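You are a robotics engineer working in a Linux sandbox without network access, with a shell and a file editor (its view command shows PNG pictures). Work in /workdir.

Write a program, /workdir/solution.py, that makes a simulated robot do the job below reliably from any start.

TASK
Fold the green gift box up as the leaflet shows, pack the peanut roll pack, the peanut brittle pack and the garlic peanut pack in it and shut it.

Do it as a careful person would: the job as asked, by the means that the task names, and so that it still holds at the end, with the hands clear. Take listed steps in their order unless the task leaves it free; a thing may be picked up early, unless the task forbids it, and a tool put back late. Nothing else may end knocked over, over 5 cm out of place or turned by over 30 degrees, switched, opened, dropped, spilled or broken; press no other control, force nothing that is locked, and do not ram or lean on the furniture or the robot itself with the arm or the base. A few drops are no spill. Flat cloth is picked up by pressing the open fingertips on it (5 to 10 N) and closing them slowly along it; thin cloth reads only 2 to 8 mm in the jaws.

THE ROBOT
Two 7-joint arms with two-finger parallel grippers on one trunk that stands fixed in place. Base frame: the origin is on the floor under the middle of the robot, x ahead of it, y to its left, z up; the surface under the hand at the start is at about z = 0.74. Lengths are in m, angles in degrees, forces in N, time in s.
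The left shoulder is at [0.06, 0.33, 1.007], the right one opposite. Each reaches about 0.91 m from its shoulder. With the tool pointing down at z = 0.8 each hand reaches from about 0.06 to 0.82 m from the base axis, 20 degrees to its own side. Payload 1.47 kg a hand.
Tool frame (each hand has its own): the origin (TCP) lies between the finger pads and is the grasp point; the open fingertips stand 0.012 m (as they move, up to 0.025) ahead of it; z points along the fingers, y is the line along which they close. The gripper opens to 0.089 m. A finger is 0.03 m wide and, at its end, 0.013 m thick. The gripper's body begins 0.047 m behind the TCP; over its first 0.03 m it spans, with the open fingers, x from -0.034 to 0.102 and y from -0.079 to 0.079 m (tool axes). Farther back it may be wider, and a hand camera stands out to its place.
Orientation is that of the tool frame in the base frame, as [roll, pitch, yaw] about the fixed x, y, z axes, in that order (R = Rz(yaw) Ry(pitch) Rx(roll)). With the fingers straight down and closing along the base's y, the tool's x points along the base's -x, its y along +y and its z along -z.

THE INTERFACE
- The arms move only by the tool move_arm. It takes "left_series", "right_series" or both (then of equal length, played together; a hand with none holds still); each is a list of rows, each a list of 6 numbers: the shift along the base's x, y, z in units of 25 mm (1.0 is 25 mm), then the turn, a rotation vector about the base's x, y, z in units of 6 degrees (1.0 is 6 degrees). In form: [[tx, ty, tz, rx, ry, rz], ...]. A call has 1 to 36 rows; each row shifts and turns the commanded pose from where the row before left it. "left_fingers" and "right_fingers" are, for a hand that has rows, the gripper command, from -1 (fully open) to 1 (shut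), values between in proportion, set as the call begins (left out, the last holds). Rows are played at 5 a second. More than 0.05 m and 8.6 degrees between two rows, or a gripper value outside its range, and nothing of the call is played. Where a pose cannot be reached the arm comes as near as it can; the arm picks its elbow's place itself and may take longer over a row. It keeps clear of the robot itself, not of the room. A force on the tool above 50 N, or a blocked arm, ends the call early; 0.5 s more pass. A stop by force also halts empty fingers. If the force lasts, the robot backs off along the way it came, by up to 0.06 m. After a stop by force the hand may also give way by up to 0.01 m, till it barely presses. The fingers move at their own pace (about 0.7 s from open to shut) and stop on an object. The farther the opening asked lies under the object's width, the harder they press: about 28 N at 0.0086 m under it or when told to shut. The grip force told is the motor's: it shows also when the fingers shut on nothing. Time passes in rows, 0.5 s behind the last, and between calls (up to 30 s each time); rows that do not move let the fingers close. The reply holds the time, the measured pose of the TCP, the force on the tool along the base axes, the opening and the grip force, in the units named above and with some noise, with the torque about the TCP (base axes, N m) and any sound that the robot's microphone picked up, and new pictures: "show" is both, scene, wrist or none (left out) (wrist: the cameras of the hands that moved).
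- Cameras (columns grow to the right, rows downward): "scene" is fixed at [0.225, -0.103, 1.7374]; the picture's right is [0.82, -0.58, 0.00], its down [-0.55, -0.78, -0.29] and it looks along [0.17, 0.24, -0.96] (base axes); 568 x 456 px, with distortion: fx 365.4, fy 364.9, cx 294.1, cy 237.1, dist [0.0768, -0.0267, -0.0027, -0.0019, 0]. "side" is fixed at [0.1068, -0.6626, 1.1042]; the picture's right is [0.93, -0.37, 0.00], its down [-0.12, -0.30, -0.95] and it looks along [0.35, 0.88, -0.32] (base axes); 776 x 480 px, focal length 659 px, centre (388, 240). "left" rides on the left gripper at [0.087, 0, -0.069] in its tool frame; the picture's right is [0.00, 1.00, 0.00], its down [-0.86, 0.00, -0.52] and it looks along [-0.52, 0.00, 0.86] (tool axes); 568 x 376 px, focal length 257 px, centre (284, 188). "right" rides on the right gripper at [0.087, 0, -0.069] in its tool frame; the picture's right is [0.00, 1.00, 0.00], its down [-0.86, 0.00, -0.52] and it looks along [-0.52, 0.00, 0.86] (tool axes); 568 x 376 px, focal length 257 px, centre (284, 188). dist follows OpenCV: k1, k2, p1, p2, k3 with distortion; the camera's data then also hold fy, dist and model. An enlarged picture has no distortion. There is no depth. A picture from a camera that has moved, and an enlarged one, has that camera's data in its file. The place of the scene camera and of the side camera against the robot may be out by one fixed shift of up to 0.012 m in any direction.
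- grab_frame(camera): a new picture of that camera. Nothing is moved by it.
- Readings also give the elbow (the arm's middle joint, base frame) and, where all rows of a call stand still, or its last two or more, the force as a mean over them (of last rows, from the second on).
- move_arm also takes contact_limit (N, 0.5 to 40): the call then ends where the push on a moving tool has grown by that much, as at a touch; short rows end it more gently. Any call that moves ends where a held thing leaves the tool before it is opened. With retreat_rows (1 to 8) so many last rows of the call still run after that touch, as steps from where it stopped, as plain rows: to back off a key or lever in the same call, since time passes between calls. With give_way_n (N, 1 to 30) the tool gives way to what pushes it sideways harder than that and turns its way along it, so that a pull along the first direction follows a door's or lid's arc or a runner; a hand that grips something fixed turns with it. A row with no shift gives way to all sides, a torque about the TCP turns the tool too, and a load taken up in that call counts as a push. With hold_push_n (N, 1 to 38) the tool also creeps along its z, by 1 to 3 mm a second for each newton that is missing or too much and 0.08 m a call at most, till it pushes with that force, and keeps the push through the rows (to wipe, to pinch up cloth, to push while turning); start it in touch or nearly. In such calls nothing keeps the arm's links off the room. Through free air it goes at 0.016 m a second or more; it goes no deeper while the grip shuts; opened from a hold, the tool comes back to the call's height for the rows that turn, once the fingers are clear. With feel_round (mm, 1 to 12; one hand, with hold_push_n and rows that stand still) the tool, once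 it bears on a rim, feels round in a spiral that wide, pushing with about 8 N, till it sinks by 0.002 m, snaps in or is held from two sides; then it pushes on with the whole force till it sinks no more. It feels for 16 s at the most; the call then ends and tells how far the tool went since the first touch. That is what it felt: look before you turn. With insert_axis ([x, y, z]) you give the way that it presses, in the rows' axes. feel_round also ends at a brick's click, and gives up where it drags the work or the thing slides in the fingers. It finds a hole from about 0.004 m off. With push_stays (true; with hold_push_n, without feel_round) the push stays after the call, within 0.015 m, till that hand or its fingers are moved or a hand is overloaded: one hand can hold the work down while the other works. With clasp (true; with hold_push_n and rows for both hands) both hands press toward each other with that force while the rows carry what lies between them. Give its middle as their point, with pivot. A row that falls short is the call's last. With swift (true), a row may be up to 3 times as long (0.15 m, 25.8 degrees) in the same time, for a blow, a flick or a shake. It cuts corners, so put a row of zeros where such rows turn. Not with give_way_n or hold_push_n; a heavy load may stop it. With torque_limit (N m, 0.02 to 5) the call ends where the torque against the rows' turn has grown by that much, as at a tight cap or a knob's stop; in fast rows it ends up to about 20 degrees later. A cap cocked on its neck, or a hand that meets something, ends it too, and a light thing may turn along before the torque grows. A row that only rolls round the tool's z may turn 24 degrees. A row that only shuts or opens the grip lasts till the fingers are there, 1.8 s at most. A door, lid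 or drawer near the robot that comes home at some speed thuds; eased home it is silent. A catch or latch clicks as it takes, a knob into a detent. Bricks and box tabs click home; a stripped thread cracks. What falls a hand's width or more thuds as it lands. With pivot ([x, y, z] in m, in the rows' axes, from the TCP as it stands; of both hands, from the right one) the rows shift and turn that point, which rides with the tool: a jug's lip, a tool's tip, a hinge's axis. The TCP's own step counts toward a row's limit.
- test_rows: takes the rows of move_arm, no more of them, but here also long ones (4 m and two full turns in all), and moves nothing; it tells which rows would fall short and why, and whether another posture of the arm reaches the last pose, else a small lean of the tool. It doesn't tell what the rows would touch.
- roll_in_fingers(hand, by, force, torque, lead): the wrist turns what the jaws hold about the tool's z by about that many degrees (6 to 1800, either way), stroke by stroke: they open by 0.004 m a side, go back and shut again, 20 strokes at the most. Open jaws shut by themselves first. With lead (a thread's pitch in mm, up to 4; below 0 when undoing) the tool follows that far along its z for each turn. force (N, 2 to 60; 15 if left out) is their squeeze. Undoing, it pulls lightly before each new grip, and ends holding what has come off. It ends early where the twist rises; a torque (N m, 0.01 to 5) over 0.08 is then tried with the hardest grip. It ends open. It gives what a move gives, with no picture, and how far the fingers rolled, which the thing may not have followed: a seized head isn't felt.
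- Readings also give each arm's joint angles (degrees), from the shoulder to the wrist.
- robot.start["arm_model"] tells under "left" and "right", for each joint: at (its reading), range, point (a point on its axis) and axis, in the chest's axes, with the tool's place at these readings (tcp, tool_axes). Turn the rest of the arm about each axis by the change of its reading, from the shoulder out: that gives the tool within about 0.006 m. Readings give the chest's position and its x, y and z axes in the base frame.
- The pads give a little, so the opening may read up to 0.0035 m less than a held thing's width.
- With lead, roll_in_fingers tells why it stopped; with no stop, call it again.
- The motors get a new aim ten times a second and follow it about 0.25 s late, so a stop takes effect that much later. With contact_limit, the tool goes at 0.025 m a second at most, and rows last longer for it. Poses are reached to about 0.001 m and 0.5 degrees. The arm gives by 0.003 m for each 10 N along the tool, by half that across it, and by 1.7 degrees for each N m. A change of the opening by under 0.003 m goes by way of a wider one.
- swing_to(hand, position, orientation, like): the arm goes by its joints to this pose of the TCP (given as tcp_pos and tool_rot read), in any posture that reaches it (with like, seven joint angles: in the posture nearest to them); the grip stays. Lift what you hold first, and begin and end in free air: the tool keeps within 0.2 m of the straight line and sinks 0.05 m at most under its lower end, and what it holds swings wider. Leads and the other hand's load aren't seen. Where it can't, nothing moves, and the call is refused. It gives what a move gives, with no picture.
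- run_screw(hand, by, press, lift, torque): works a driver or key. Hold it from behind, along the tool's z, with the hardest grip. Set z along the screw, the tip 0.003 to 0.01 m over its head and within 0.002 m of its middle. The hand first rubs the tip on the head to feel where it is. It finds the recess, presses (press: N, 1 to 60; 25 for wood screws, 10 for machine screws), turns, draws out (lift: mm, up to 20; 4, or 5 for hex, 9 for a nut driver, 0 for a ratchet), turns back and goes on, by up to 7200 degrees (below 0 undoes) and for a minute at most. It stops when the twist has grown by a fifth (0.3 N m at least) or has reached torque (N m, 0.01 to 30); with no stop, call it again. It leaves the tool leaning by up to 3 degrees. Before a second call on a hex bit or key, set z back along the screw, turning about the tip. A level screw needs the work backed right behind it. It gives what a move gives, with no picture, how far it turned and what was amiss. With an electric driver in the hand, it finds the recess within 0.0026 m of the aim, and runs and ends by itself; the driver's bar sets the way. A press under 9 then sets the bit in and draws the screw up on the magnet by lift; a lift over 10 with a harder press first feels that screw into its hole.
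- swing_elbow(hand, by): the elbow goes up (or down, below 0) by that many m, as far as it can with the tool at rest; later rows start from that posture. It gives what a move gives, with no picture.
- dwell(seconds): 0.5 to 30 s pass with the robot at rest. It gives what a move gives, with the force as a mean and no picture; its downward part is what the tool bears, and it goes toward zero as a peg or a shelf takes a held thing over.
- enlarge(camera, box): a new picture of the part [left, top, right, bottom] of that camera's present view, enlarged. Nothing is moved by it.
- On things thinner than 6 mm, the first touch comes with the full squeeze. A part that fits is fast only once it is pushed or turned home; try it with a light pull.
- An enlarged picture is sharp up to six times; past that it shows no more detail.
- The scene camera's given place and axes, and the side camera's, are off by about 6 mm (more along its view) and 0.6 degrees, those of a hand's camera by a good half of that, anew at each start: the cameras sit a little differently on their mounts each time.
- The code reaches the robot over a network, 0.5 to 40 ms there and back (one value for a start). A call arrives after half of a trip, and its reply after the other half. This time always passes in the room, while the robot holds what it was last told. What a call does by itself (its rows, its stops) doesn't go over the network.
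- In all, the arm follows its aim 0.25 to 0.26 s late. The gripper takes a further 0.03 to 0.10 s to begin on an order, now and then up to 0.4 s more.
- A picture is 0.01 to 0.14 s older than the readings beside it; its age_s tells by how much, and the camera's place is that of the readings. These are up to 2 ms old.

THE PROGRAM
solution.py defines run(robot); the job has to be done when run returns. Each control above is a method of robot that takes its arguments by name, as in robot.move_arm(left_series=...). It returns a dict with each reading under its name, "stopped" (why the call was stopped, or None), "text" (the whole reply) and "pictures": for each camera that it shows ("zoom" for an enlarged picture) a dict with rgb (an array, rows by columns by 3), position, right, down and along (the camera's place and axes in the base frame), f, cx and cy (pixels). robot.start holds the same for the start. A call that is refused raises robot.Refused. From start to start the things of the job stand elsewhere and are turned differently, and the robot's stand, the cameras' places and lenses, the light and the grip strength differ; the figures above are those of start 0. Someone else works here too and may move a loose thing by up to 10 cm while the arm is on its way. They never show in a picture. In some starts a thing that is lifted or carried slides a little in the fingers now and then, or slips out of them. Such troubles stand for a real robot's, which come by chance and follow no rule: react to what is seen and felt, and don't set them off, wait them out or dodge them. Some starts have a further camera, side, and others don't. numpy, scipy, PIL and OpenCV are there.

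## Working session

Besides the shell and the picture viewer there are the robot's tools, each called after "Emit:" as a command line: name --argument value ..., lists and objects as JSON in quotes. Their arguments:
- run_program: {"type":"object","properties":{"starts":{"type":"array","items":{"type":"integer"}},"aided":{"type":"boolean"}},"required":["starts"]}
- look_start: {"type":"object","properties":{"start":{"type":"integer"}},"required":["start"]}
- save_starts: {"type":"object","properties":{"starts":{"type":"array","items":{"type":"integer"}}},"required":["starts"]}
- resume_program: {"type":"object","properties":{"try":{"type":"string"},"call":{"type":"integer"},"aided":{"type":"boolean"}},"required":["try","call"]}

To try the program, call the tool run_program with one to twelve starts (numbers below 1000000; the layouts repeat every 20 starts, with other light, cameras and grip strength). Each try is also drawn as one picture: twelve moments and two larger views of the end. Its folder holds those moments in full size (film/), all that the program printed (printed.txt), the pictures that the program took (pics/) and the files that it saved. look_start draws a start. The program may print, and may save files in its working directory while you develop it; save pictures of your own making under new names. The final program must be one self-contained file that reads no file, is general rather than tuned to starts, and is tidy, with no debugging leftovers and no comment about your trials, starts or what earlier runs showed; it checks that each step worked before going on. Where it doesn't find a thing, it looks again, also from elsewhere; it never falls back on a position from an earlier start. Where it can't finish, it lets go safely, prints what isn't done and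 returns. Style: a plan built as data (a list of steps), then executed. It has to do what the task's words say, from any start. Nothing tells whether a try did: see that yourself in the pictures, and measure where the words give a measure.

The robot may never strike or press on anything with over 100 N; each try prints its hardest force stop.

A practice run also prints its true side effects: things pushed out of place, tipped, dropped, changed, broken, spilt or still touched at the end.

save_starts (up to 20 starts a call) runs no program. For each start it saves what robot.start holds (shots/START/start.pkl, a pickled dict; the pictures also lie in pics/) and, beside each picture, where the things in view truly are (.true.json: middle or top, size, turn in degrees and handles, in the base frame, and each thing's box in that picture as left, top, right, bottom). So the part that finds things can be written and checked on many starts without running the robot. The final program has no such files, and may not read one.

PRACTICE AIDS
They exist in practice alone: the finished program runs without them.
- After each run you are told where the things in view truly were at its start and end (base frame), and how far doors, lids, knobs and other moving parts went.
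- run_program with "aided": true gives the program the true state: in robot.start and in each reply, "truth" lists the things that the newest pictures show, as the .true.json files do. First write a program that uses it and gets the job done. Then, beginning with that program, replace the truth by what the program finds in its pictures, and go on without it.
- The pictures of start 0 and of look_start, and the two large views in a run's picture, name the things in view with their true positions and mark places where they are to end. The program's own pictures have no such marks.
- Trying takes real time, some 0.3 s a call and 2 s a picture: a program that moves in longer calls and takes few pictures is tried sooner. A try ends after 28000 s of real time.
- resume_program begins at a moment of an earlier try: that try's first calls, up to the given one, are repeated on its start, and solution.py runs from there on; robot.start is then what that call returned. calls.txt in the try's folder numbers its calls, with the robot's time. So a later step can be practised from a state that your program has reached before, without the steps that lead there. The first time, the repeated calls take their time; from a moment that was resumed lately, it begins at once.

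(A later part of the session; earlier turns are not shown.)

```bash
cd /workdir; sed -n 1,300p dev/n/folds.py
```

```text
# ---------------------------------------------------------------- holding

INNER_CORNER = (0.015, 0.013, 0.02)
EAR_IN = 60
LOOK_FROM = {'left': 60, 'right': -150}


def aside(rig, hand):
    """Where a hand waits while the other one works over the box."""
    return rig.local(Pose(vec(rig.frame[0] - 0.03, rig.frame[1] - 0.29 * SIGN[hand], HIGH), LOOK_FROM[hand]))


def press_down(rig, hand, pose, opening, beside=None, beside_opening=0):
    """Sets the open fingertips on the card and presses it to the table."""
    rig.hover({hand: pose, **(beside or {})}, {hand: opening, **dict.fromkeys(beside or {}, beside_opening)})
    rig.move({hand: shifted(pose, 0, 0, -0.0045)}, step=0.004, rest=2)
    if not 4 < rig.force(hand)[2] < 30:
        raise Halt('the holding hand does not bear on the card')


def on_floor(hand, x=0.042, lean=20):
    return sided(hand, (x, 0.002, 0), 180, (lean, 0), (-0.015, 0, reach_of_tips(0.05)))


def hold_flap(rig, beside):
    press_down(rig, 'right', Pose((0.203, 0, 0), 0, (15, 0), (0.015, 0, reach_of_tips(0.07))), 0.07, beside)


def let_up(rig, hand):
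    rig.move({hand: shifted(rig.present(hand), 0, 0, 0.012)}, step=0.004, trim=True)
    rig.withdraw(hand)


class Edge(namedtuple('Edge', 'hand crease out length room camera', defaults=(0.012, 180))):
    """An edge of the flat card: `length` from its crease in the direction `out`; a finger lands `room` outside it."""

    def pose(self, r, z, lean=-2):
        out = vec(cos(self.out), sin(self.out))
        return Pose((*(self.crease + r * out), z), self.out + self.camera, lean * out,
                    (-0.015 * cos(self.camera), 0, TIP[2]))

    def inside(self, depth, z=-0.001):
        return self.pose(self.length - depth, z)


FRONT_EDGE = Edge('right', (0.028, -0.0535), -90, 0.0565)
FRONT_FOOT = Edge('right', (0.028, -0.0535), -90, 0.0008, 0.028)
TUCK_EDGE = Edge('left', (0.028, 0.215), 90, 0.0515)
SIDE_FOOT = Edge('left', (-0.0933, 0), 180, 0.0008, 0.095, 0)
FLAP_EDGE = {hand: Edge(hand, (s * 0.155, 0), 90 - s * 90, 0.056) for hand, s in SIGN.items()}
CLASPS = [(TUCK_EDGE, FRONT_EDGE), tuple(FLAP_EDGE.values())] + [
    tuple(Edge(hand, (s * 0.091, y), 90 - s * 90, 0.0495) for hand, s in SIGN.items()) for y in (0.076, -0.076)]


def clasp(rig, edges, force):
    """Sets a fingertip on the table at each of two opposite edges and squeezes the card between them.

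    Returns how deep the fingers are sent and the height at which each of them bears on the table.
    """
    rig.hover({e.hand: e.inside(-e.room, 0) for e in edges}, {e.hand: 0 for e in edges}, over=0.008)
    floor = {e.hand: -0.001 for e in edges}
    for _ in range(6):
        rig.move({e.hand: e.inside(-e.room, floor[e.hand]) for e in edges}, step=0.003, rest=3)
        loose = [hand for hand in floor if rig.force(hand)[2] < 1.0]
        if not loose:
            break
        floor.update({hand: floor[hand] - 0.001 for hand in loose})
    if loose or max(rig.force(hand)[2] for hand in floor) > 14:
        raise Halt('a finger does not stand on the bare table')
    if any(e.room > 0.02 for e in edges):
        rig.move({e.hand: [e.pose(e.length + 0.003 + k * (e.room - 0.003), floor[e.hand] + 0.002, lean)
                           if e.room > 0.02 else e.inside(0, floor[e.hand]) for k, lean in ((0.9, 6), (0.4, 6), (0, 0))]
                  for e in edges}, step=0.005)
    depth = 0.0003 * force
    for _ in range(4):
        rig.move({e.hand: e.inside(depth, floor[e.hand]) for e in edges}, step=0.003, rest=3)
        felt = np.mean([rig.force(e.hand)[:2] @ vec(cos(e.out), sin(e.out)) for e in edges])
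        if felt > force - 1.2:
            return depth, floor
        depth += min(0.003, (force - felt) * 0.00045)
    raise Halt('the card is not between the fingers')


def carry_flat(rig, edges, way):
    depth, floor = clasp(rig, edges, 9)
    rig.move({e.hand: sliding(rig.frame, way, e.inside(depth, floor[e.hand])) for e in edges}, step=0.012, spin=4)
    rig.frame = way[-1]
    rig.move({e.hand: [e.inside(-0.002, floor[e.hand]), e.inside(-0.008, 0.003)] for e in edges}, step=0.004)


def front_pinch(box):
    angle, height = box['front'], 0.036 if box['left top'] > 60 else 0.026
    return Pose((0.03, -0.0535 - height * cos(angle), 0.001 + height * sin(angle)), 180 + np.radians(90 - angle) * 10,
                (20, angle - 90))


def carry_by_wall(rig, box, way):
    pose = front_pinch(box)
    above = backed(pose, 0.05)
    rig.hover({'right': above, 'left': aside(rig, 'left')}, {'right': 0.04}, over=0)
    rig.move({'right': pose}, step=0.01)
    rig.grip(right=0)
    rig.move({'right': sliding(rig.frame, way, pose)}, step=0.012, spin=4)
    rig.frame = way[-1]
    rig.grip(right=0.03)
    rig.move({'right': above}, step=0.012)


def sliding(frame, way, pose):
    """The poses, all given in `frame`, that a hand goes through as the box slides with it along the way."""
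    path = []
    for x, y, yaw in way:
        shift, axes = about_z(-frame[2]) @ vec(x - frame[0], y - frame[1], 0), about_z(yaw - frame[2])
        path.append(Pose(shift + axes @ np.asarray(pose.point, float), pose.az + yaw - frame[2],
                         axes[:2, :2] @ np.asarray(pose.lean, float), pose.tip))
    return path


# ---------------------------------------------------------------- folding

def lift_edge(rig, edge, stop):
    """Bends a flat panel up: friction takes its edge along while the card is squeezed against the other hand."""
    depth, floor = clasp(rig, (edge, stop), 14)

    def arc(angles, radius):
        return [edge.pose(radius * cos(a), radius * sin(a) + floor[edge.hand]) for a in angles]

    SAY(rig, 'clasp', edge.hand, depth, floor)
    rig.move({edge.hand: arc((5, 10, 20, 30), edge.length - depth)}, step=0.006)
    SAY(rig, 'arc30', edge.hand)
    rig.move({edge.hand: arc((40, 50, 60), edge.length - min(depth, 0.0045)),
              stop.hand: stop.inside(depth / 2, floor[stop.hand])}, step=0.004)
    SAY(rig, 'arc60', edge.hand)
    rig.move({edge.hand: arc([58], edge.length + 0.004) + arc([48], edge.length + 0.018),
              stop.hand: stop.inside(0, floor[stop.hand])}, step=0.005)


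def push_over(rig, edge, top):
    """Pushes a panel that already stands off the table on to the angle `top`, so that it stays up."""
    length, low = edge.length, edge.length - 0.014
    rig.move({edge.hand: [edge.pose(length + 0.018, 0.045, 0), edge.pose(length + 0.018, 0.011, 6)]}, step=0.015)
    path = [edge.pose(length * cos(a), min(length * sin(a) - 0.013, low), 6) for a in (30, 45, 60, 75)]
    path += [edge.pose(low * cos(a) + 0.001 * sin(a), low * sin(a) - 0.001 * cos(a), 0)
             for a in (90, 105, 120, 135, 147, 158) if a <= top]
    rig.move({edge.hand: path}, step=0.006)
    rig.move({edge.hand: path[-2:3:-1] + [edge.pose(0.036, 0.042, 0)]}, step=0.01)


def fold_up(rig, edge, stop, angle, top):
    if angle < 15:
        lift_edge(rig, edge, stop)
    else:
        rig.hover({edge.hand: edge.pose(edge.length + 0.018, 0.045, 0), stop.hand: stop.inside(-stop.room, 0)},
                  dict.fromkeys(HANDS, 0), over=0.002)
        rig.move({stop.hand: stop.inside(0)}, step=0.004)
    if top:
        push_over(rig, edge, top)
    rig.move({edge.hand: shifted(rig.present(edge.hand), 0.01 * cos(edge.out), 0.01 * sin(edge.out), 0.01),
              stop.hand: stop.inside(-stop.room, 0.003)}, step=0.008)


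def raise_front(job):
    fold_up(job.rig, FRONT_EDGE, TUCK_EDGE, job.box['front'], 158)
    job.box['front'] = 76


def raise_tuck(job):
    """Stands the tuck flap up as a handle for the lid and the back wall."""
    fold_up(job.rig, TUCK_EDGE, FRONT_FOOT, job.box['tuck'], 120)
    job.box['tuck'] = 58


def swing_back(job):
    rig, start = job.rig, job.box['back']

    def handle(angle):
        return Pose((-0.045, 0.0535 + 0.162 * cos(angle), 0.001 + 0.162 * sin(angle)), 0,
                    (0, -max(0, angle - 117)), (0, 0, 0.0364))

    rig.hover({'left': handle(start), 'right': aside(rig, 'right')}, {'left': FULL_OPENING}, over=0.04)
    rig.move({'left': handle(start)}, step=0.015)
    rig.grip(left=0)
    hold_flap(rig, None)
    job.peek('swing')
    rig.move({'left': [handle(a) for a in (10, 20, 30, 45, 60, 75, 90, 105, 117, 130) if a > start]}, step=0.012)
    job.peek('swing')
    rig.move({'left': [handle(a) for a in (117, 105, 90, 75)]}, step=0.015)
    rig.grip(left=0.07)
    rig.withdraw('left', height=0.25)
    let_up(rig, 'right')
    job.box.update(back=60, tuck=7)


def press_back(job):
    """Takes the back wall far past upright from behind, so that it stays up."""
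    rig, start = job.rig, job.box['back'] - 8

    def behind(radius, angle):
        return touching((-0.04, 0.0535 + radius * cos(angle), 0.001 + radius * sin(angle)),
                        (0, sin(angle), -cos(angle)), 90, (-12, 0))

    first = shifted(behind(0.19, start), 0, 0.025, 0)
    hold_flap(rig, {'left': at_height(first, 0.25)})
    high = [behind(0.19, a) for a in (45, 65, 80, 95, 110, 122) if a > start] + [behind(0.14, 125), behind(0.09, 128)]
    rig.move({'left': [first] + high + [behind(0.047, 130)]}, step=0.015)
    rig.move({'left': [behind(0.047, a) for a in (140, 150, 158)]}, step=0.005)
    rig.move({'left': [behind(0.047, 145), behind(0.047, 130)] + high[:-7:-1] + [behind(0.19, 66),
                      at_height(behind(0.19, 64), 0.25)]}, step=0.02)
    let_up(rig, 'right')
    job.box['back'] = 76


def ear_pose(hand, end, wall, angle):
    """The finger against the ear of the back (end = 1) or front (end = -1) wall."""
    s = SIGN[hand]
    along, inward = vec(0, end * cos(wall), sin(wall)), vec(0, -end * sin(wall), cos(wall))
    point = vec(s * 0.091, end * 0.0535, 0) + 0.008 * along + 0.037 * (cos(angle) * vec(s, 0, 0) + sin(angle) * inward)
    az, lean = -90, (s * 30, -4)
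    if end > 0:
        az, lean = -90 - 25 * s, (s * 45, np.interp(angle, [30, 100, 130], [15, 0, -10]))
    point[2] = 0.002 + 0.002 * sin(angle) - np.min(TIP_CORNERS @ attitude(az, lean)[2])
    return touching(point, sin(angle) * vec(s, 0, 0) - cos(angle) * inward, az, lean)


def fold_ears(job, hand):
    rig, s = job.rig, SIGN[hand]
    press_down(rig, OTHER[hand], on_floor(OTHER[hand]), 0.05, {hand: sided(hand, (0.2, 0.03, 0.13), -115, (30, 0))})
    for end, wall in ((1, 'back'), (-1, 'front')):
        name = f'{hand} {wall} ear'
        if job.box[name] >= EAR_IN:
            continue
        pose = partial(ear_pose, hand, end, job.box[wall] + 4)
        outside = shifted(pose(0), s * 0.006, end * 0.022, 0.002)
        rig.move({hand: [backed(outside, 0.085), backed(outside, 0.03)]}, trim=True)
        rig.move({hand: [outside] + [pose(a) for a in (0, 15, 30, 45, 60, 80, 100, 115, 130, 140, 150)]}, step=0.01)
        rig.move({hand: [pose(a) for a in (135, 120, 100, 80, 60)] + [backed(pose(60), 0.09)]}, step=0.015)
        job.box[name] = 75
        job.peek('ear')
    let_up(rig, OTHER[hand])


def lift_flap(job, hand):
    """Stands the inner wall of a side up as a handle for the outer wall."""
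    stop = SIDE_FOOT if hand == 'right' and job.box['left outer'] > 20 else FLAP_EDGE[OTHER[hand]]
    fold_up(job.rig, FLAP_EDGE[hand], stop, job.box[hand + ' inner'], 105)
    job.box[hand + ' inner'] = 50


def on_inner_wall(hand, angle, out=0.0):
    """The jaws on the upright inner wall, while the outer wall stands at that angle."""
    return sided(hand, (0.0933 + 0.0618 * cos(angle) + out, -0.018, 0.029 + 0.0618 * sin(angle)), 90)


def raise_side(job, hand):
    """Takes the inner wall in the jaws and draws the outer wall upright by it."""
    rig, box, holder = job.rig, job.box, OTHER[hand]
    start = box[hand + ' outer']
    around = on_inner_wall(hand, start, 0.028 * cos(start + box[hand + ' top'] + box[hand + ' inner']))
    floor = on_floor(holder, 0.03, 12) if box[holder + ' outer'] > 20 else on_floor(holder)
    press_down(rig, holder, floor, 0.05, {hand: shifted(around, 0, 0, 0.035)}, 0.07)
    rig.move({hand: around}, step=0.012)
    rig.move({hand: on_inner_wall(hand, start)}, step=0.006, grip={hand: 0.02})
    rig.grip(**{hand: 0})
    job.peek('handle')
    rig.move({hand: [on_inner_wall(hand, a) for a in range(15, 91, 15) if a > start]}, step=0.008)
    job.peek('stood')
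    rig.move({hand: [on_inner_wall(hand, a) for a in (75, 60, 48)]}, step=0.012)
    rig.grip(**{hand: 0.05})
    rig.move({hand: shifted(on_inner_wall(hand, 48), 0, 0, 0.045)}, step=0.015)
    let_up(rig, holder)
    box.update({hand + ' outer': 46, hand + ' inner': 35})


def side_pose(hand, angle, radius, lean):
    return sided(hand, (0.0933 + radius * cos(angle), -0.015, 0.001 + radius * sin(angle)), -90, (lean, -8), INNER_CORNER)


def standing_up(hand):
    """Under the outer wall and up with it; the hand leans far enough for the inner wall to pass its body."""
    return [side_pose(hand, angle, radius, 42) for angle, radius in
            ((15, 0.095), (30, 0.05), (45, 0.046), (60, 0.046), (75, 0.047), (89, 0.048))]


def on_ears(opening, x, z):
    return Pose((x, 0, z), 180, (0, 0), between_tips(opening))


def press_tabs(job, hand):
    """Presses on the wall's top with the palm, while the fingers keep the inner wall over the slots."""
    rig, heard = job.rig, job.rig.clicks

    def astride(z, y=0.028):
        return sided(hand, (0.0912, y, z), -90, (0, -40))

    for attempt, y in enumerate((0.028, 0.028, 0.018)):
        height = 0.011
        if attempt:
            rig.move({hand: astride(0.022, y)}, step=0.002, grip={hand: 0.008})
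            rig.grip(**{hand: 0})
            job.peek('roll squeezed')
```

```bash
cd /workdir; sed -n 300,580p dev/n/folds.py
```

```text
            job.peek('roll squeezed')
            rig.grip(**{hand: 0.0044})
        rig.move({hand: astride(height, y)}, step=0.002)
        rig.grip(**{hand: 0.0044})
        while rig.clicks < heard + 2 and height > -0.012:
            spare = 44 - np.linalg.norm(rig.force(hand))
            job.peek('press')
            if spare < 2:
                break
            height -= min(0.008, spare * 0.0003)
            rig.move({hand: astride(height, y)}, step=0.002, rest=2)
        job.peek('pressed' if rig.clicks >= heard + 2 else 'roll stuck')
        rig.move({hand: astride(0.024, y)}, step=0.004, trim=True)
        if rig.clicks >= heard + 2:
            break
    return rig.clicks > heard


def roll_side(job, hand):
    """Stands the outer wall up, rolls the inner wall over the ears and presses its tabs home with the palm."""
    rig, s = job.rig, SIGN[hand]
    ready = standing_up(hand)[0]
    if hand == 'right':
        rig.hover({'left': on_ears(FULL_OPENING, -0.098, 0.058), hand: ready}, {'left': FULL_OPENING, hand: 0})
        rig.move({'left': on_ears(FULL_OPENING, -0.098, 0.0545)}, step=0.003, rest=2)
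        if rig.force('left')[2] < 3:
            raise Halt('the fingers do not bear on the ears')
    else:
        wall = Pose((0.091, -0.012, 0.03), -90, (0, -12))
        rig.hover({'right': wall, hand: ready}, {'right': 0.035, hand: 0}, over=0.04)
        rig.move({'right': wall}, step=0.012)
        rig.grip(right=0.002)
    rig.move({hand: standing_up(hand)}, step=0.008)
    job.peek('stood')
    if hand == 'right':
        # The fingers on the far ears drag them inward, and with them the front and back wall upright.
        rig.move({'left': on_ears(FULL_OPENING, -0.092, 0.0545)}, step=0.003)
        for opening, z in ((0.081, 0.0535), (0.073, 0.052), (0.064, 0.0505), (0.055, 0.0495)):
            rig.move({'left': on_ears(opening, -0.092, z)}, grip={'left': opening})
    job.peek('upright')
    rig.move({hand: [side_pose(hand, 85, 0.055, 40), side_pose(hand, 87, 0.078, 25), side_pose(hand, 102, 0.084, 10)]}, step=0.006)
    job.peek('atop')
    inner_tip = (0, 0.0265, reach_of_tips(0.045))
    rig.move({hand: [sided(hand, (x, y, z), -90, lean, inner_tip) for x, y, z, lean in (
        (0.068, 0, 0.08, (5, -8)), (0.06, 0.01, 0.074, (5, -20)), (0.055, 0.025, 0.068, (3, -32)),
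        (0.052, 0.028, 0.052, (0, -40)), (0.05, 0.028, 0.038, (0, -40)), (0.049, 0.028, 0.03, (0, -40)))]},
        step=0.005, spin=4, grip={hand: 0.045})
    job.peek('over')
    for opening in (0.03, 0.02, 0.0075):
        rig.move({hand: sided(hand, (0.095, 0.028, 0.028), -90, (0, -40), (0, -opening / 2, reach_of_tips(opening)))},
                 step=0.003, grip={hand: opening}, rest=1)
    job.peek('pinched')
    clicked = press_tabs(job, hand)
    rig.grip(**{hand: 0.025})
    rig.move({hand: sided(hand, (0.091, -0.01, 0.085), -90, (0, -35))}, step=0.012)
    if hand == 'right':
        let_up(rig, 'left')
    else:
        rig.grip(right=0.03)
        rig.withdraw('right')
    if clicked:
        job.box.update({'front': 87, 'back': 86, hand + ' outer': 90, hand + ' top': 87, hand + ' inner': 93,
                        hand + ' front ear': 89, hand + ' back ear': 89})
    else:
        job.box.update({hand + ' outer': 55, hand + ' top': 45, hand + ' inner': 60})


# ---------------------------------------------------------------- packing

PACK_LEAN = 8
GRIP_ABOVE_FOOT = 0.007
SEATS = {'roll': -0.044, 'brittle': 0.044, 'garlic': 0.0}


def grip_on(size, foot, az):
    return Pose((foot[0], foot[1], foot[2] + GRIP_ABOVE_FOOT), az, (PACK_LEAN * cos(az), PACK_LEAN * sin(az)),
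                between_tips(size[1]))


def check_held(rig, name, size):
    if not size[1] - 0.006 < rig.opening('right') < size[1] + 0.006:
        raise Halt(f'the {name} pack is not between the fingers')


def pick_pack(job, name):
    """Looks at the pack again from just above it, till it is still where it was last seen, and takes it."""
    rig, pack = job.rig, job.search_for(name)
    for _ in range(4):
        pose = min((grip_on(pack.size, pack.foot, pack.yaw + k) for k in (0, 180)),
                   key=lambda pose: strain('right', pose, np.array([WORLD]))[0])
        rig.hover({'right': rig.local(pose)}, {'right': pack.size[1] + 0.02}, over=0.06)
        before, pack = pack, find_pack(job.view('right'), name) or job.search_for(name)
        if np.linalg.norm(pack.foot - before.foot) < 0.008 and abs(wrap(2 * (pack.yaw - before.yaw))) < 20:
            break
    else:
        raise Halt(f'the {name} pack does not stay in its place')
    pose = rig.local(grip_on(pack.size, pack.foot, pose.az + wrap(2 * (pack.yaw - pose.az)) / 2))
    rig.move({'right': shifted(pose, 0, 0, 0.04)}, step=0.01)
    if rig.move({'right': pose}, step=0.005, contact_limit=5):
        raise Halt(f'the fingers do not pass round the {name} pack')
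    rig.grip(right=pack.size[1] - 0.01)
    check_held(rig, name, pack.size)
    rig.move({'right': [shifted(pose, 0, 0, 0.02), at_height(pose, 0.1)]}, step=0.015, rest=2)
    job.peek('lifted')
    return pack.size


def stow_pack(job, name):
    rig, x = job.rig, SEATS[name]
    rig.move({'left': aside(rig, 'left')})
    size = pick_pack(job, name)
    # Beside a side wall the hand leans away from it, so that its knuckles pass over the wall.
    seat = grip_on(size, (x, 0.003, CARD + 0.07 * abs(x)), -90)._replace(lean=(-200 * x, -PACK_LEAN))
    try:
        for pose in (shifted(seat, 0.11 - x, -0.04, 0.09), shifted(seat, 0, -0.012, 0.085), shifted(seat, 0, 0, 0.068)):
            check_held(rig, name, size)
            rig.move({'right': pose}, step=0.025, spin=6, trim=True)
        job.peek('above')
        check_held(rig, name, size)
    except Halt:
        if rig.opening('right') < size[1] - 0.006:
            rig.trail.clear()
        raise
    if not rig.move({'right': shifted(seat, 0, 0, 0.008)}, step=0.005, contact_limit=4):
        rig.move({'right': shifted(seat, 0, 0, -0.001)}, step=0.002, contact_limit=3)
    job.peek('seated')
    if rig.measured('right')[2] > seat.point[2] + 0.03:
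        raise Halt(f'the {name} pack does not go down into the box')
    rig.grip(right=size[1] + 0.006)
    rig.trail.clear()
    rig.move({'right': backed(rig.present('right'), 0.075)}, step=0.01)


def part_packs(job):
    """Opens the fingers between the two outer packs, to make room for the third."""
    rig = job.rig
    between = Pose((0, 0.003, 0.008), -90, (0, -PACK_LEAN))
    rig.hover({'right': backed(between, 0.06), 'left': aside(rig, 'left')}, {'right': 0}, over=0)
    if rig.move({'right': between}, step=0.005, contact_limit=4):
        raise Halt('the fingers do not pass between the packs')
    for opening in (0.02, 0.035, 0.049):
        rig.grip(right=opening)
    rig.move({'right': backed(between, 0.075)}, step=0.012, grip={'right': 0.04})
    job.parted = True


# ---------------------------------------------------------------- shutting

LID_LENGTH, TUCK_LENGTH = 0.1046, 0.0515


def lid_crease(box):
    return vec(0, 0.0535 + 0.057 * cos(box['back']), 0.001 + 0.057 * sin(box['back']))


def fold_wing(job, hand):
    """One hand holds the lid upright from above; the other keeps a wing far past square till its crease has set."""
    rig, s, holder = job.rig, SIGN[hand], OTHER[hand]
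    crease = lid_crease(job.box)

    def wing(angle):
        point = crease + vec(s * (0.085 + 0.037 * cos(angle)), -0.037 * sin(angle), 0.06)
        return touching(point, (s * sin(angle), cos(angle), 0), -90,
                        (s * 45, np.interp(angle, [20, 100, 150], [15, -10, -30])))

    grip = sided(holder, crease + vec(0.03, 0, 0.088), 180, (20, 0))
    start = max(0, job.box[hand + ' wing'] - 25)
    ready = shifted(wing(start), s * 0.06, 0.03, 0.01)
    rig.hover({holder: shifted(grip, 0, 0.012, 0.065), hand: ready}, {holder: 0.08, hand: 0}, height=0.25, over=0.005)
    rig.move({holder: shifted(grip, 0, 0.006, 0.005)}, step=0.012)
    rig.move({holder: grip}, step=0.004, grip={holder: 0.03})
    rig.grip(**{holder: 0})
    rig.move({hand: [shifted(wing(start), s * 0.01, 0.02, 0)] + [wing(a) for a in (0, 20, 40, 60, 80, 100, 115, 130, 140, 150) if a >= start]},
             step=0.008)
    rig.call('dwell', seconds=np.interp(start, [0, 50], [14, 7]))
    job.peek('wing')
    rig.move({hand: [wing(a) for a in (135, 120, 100, 80, 60)] + [shifted(wing(60), s * 0.06, -0.01, 0.03)]}, step=0.015)
    rig.grip(**{holder: 0.05})
    rig.withdraw(holder, height=0.25)
    job.box[hand + ' wing'] = 87


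def on_tuck(box, lean, tilt, r=0.022):
    """The jaws on the tuck flap, while the lid is tilted back by `tilt`."""
    crease = lid_crease(box) + vec(-0.04, LID_LENGTH * sin(tilt), LID_LENGTH * cos(tilt))
    return Pose(crease + r * vec(0, -sin(lean), cos(lean)), 180, (0, -lean))


RIGHT_WALL = Pose((0.091, -0.02, 0.034), -90, (0, -20))


def fold_tuck(job):
    """Takes the flap in the jaws and turns it past square, partly by tilting the lid back."""
    rig, box = job.rig, job.box
    tilt = 90 - box['back'] - box['lid']
    lean = max(0, box['tuck'] - tilt)
    pose = partial(on_tuck, box)
    rig.hover({'left': pose(lean, tilt, 0.075), 'right': backed(RIGHT_WALL, 0.05)}, {'left': 0.06, 'right': 0.035},
              height=0.26, over=0.005)
    rig.move({'left': pose(lean, tilt), 'right': RIGHT_WALL}, step=0.012)
    rig.grip(left=0, right=0.002)
    rig.move({'left': [pose(lean + k * (72 - lean), tilt + k * (62 - tilt)) for k in np.linspace(0.2, 1, 5)]},
             step=0.01, spin=5, exact=False)
    # A push along the tilted lid sets the back wall upright.
    rig.move({'left': on_tuck({'back': 93}, 68, 62)}, step=0.003, exact=False)
    job.peek('tuck turned')
    box['back'] = 90
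    rig.move({'left': [pose(52, 40), pose(46, 22)]}, step=0.012, spin=5)
    rig.grip(left=0.04, right=0.03)
    rig.move({'left': pose(46, 22, 0.085), 'right': backed(RIGHT_WALL, 0.05)}, step=0.015)
    box.update(tuck=68, lid=-20)


def behind_lid(crease, angle, radius, opening, lean=0):
    """The rear fingertip's inner edge on the outside of the lid, which stands at that angle to the table."""
    point = crease + vec(-0.02, 0.001 * sin(angle) - radius * cos(angle), 0.001 * cos(angle) + radius * sin(angle))
    return Pose(point, 180, (0, -lean), (0, opening / 2, reach_of_tips(opening)))


def on_flap(crease, angle, fold, opening):
    """The front fingertip on the tuck flap, which is folded by `fold` on a lid that stands at `angle`."""
    top = crease + vec(-0.02, -LID_LENGTH * cos(angle), LID_LENGTH * sin(angle))
    point = top + vec(0, -0.034 * cos(angle - fold), 0.034 * sin(angle - fold) + 0.008 * max(sin(angle - fold), 0))
    return Pose(point, 180, (0, 0), (0, -opening / 2, reach_of_tips(opening)))


def shut_lid(job):
    """The jaws straddle the lid's top edge: one finger drives the lid while the other keeps the flap folded in."""
    rig, box = job.rig, job.box
    start, fold, crease = 180 - box['back'] - box['lid'], box['tuck'], lid_crease({'back': 90})

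    def astride(angle, lean, fold):
        return behind_lid(crease, angle, LID_LENGTH - 0.04 * sin(fold - angle - lean) / sin(fold), 0.04, lean)

    # Lid and flap give way together, so the finger on the flap has to go forward as it goes down.
    catch = [on_flap(lid_crease(box) * (1 - k) + crease * k, start + k * (76 - start), fold + k * (102 - fold), 0.044)
             for k in np.linspace(0, 1, 5)]
    rig.hover({'left': shifted(catch[0], 0, 0.004, 0.02), 'right': backed(RIGHT_WALL, 0.05)},
              {'left': 0.044, 'right': 0.035}, height=0.24, over=0.005)
    rig.move({'right': RIGHT_WALL}, step=0.012)
    rig.grip(right=0.002)
    rig.move({'left': catch[:3]}, step=0.006)
    job.peek('lid caught')
    rig.move({'left': catch[3:]}, step=0.006)
    rig.move({'left': astride(76, 2, 110)}, step=0.005, grip={'left': 0.04})
    job.peek('lid held')
    rig.grip(right=0.03)
    rig.move({'right': [backed(RIGHT_WALL, 0.05), shifted(backed(RIGHT_WALL, 0.07), 0.1, 0, 0.05)]}, step=0.02)
    for part in (((68, 6, 113), (57, 12, 116), (45, 20, 120)), ((35, 25, 121), (28, 25, 120)), ((21, 22, 114),)):
        if rig.move({'left': [astride(*way) for way in part]}, step=0.005, spin=4, contact_limit=6):
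            raise Halt('a wing or the flap does not go into the box')
        job.peek('lid')
    for opening, lean in ((0.05, 12), (0.062, 6), (0.074, 3)):
        rig.move({'left': behind_lid(crease, 19, 0.066, opening, lean)}, step=0.004, grip={'left': opening})
    press_home(job, behind_lid(crease, 0, 0.07, 0.074))


def press_home(job, pose):
    """Presses the lid down to its stop and holds it there till its crease has set."""
    rig = job.rig
    if not rig.move({'left': shifted(pose, 0, 0, -0.009)}, step=0.003, contact_limit=5):
        raise Halt('the lid meets no stop')
    job.peek('lid home')
    if rig.measured('left', pose.tip)[2] > pose.point[2] + 0.006:
        raise Halt('the lid stops too high')
    rig.call('dwell', seconds=30)
    rig.move({'left': shifted(rig.present('left'), 0, 0, 0.04)}, step=0.004)
    job.peek('lid let go')
    job.box.update({'lid': 89, 'tuck': 88, 'left wing': 88, 'right wing': 88})


def press_lid(job):
    pose = Pose((0, -0.03, 0.0585), 180)
    job.rig.hover({'left': pose, 'right': aside(job.rig, 'right')}, {'left': 0}, over=0.035)
    job.rig.move({'left': shifted(pose, 0, 0, 0.008)}, step=0.005, contact_limit=6)
    press_home(job, pose)
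```

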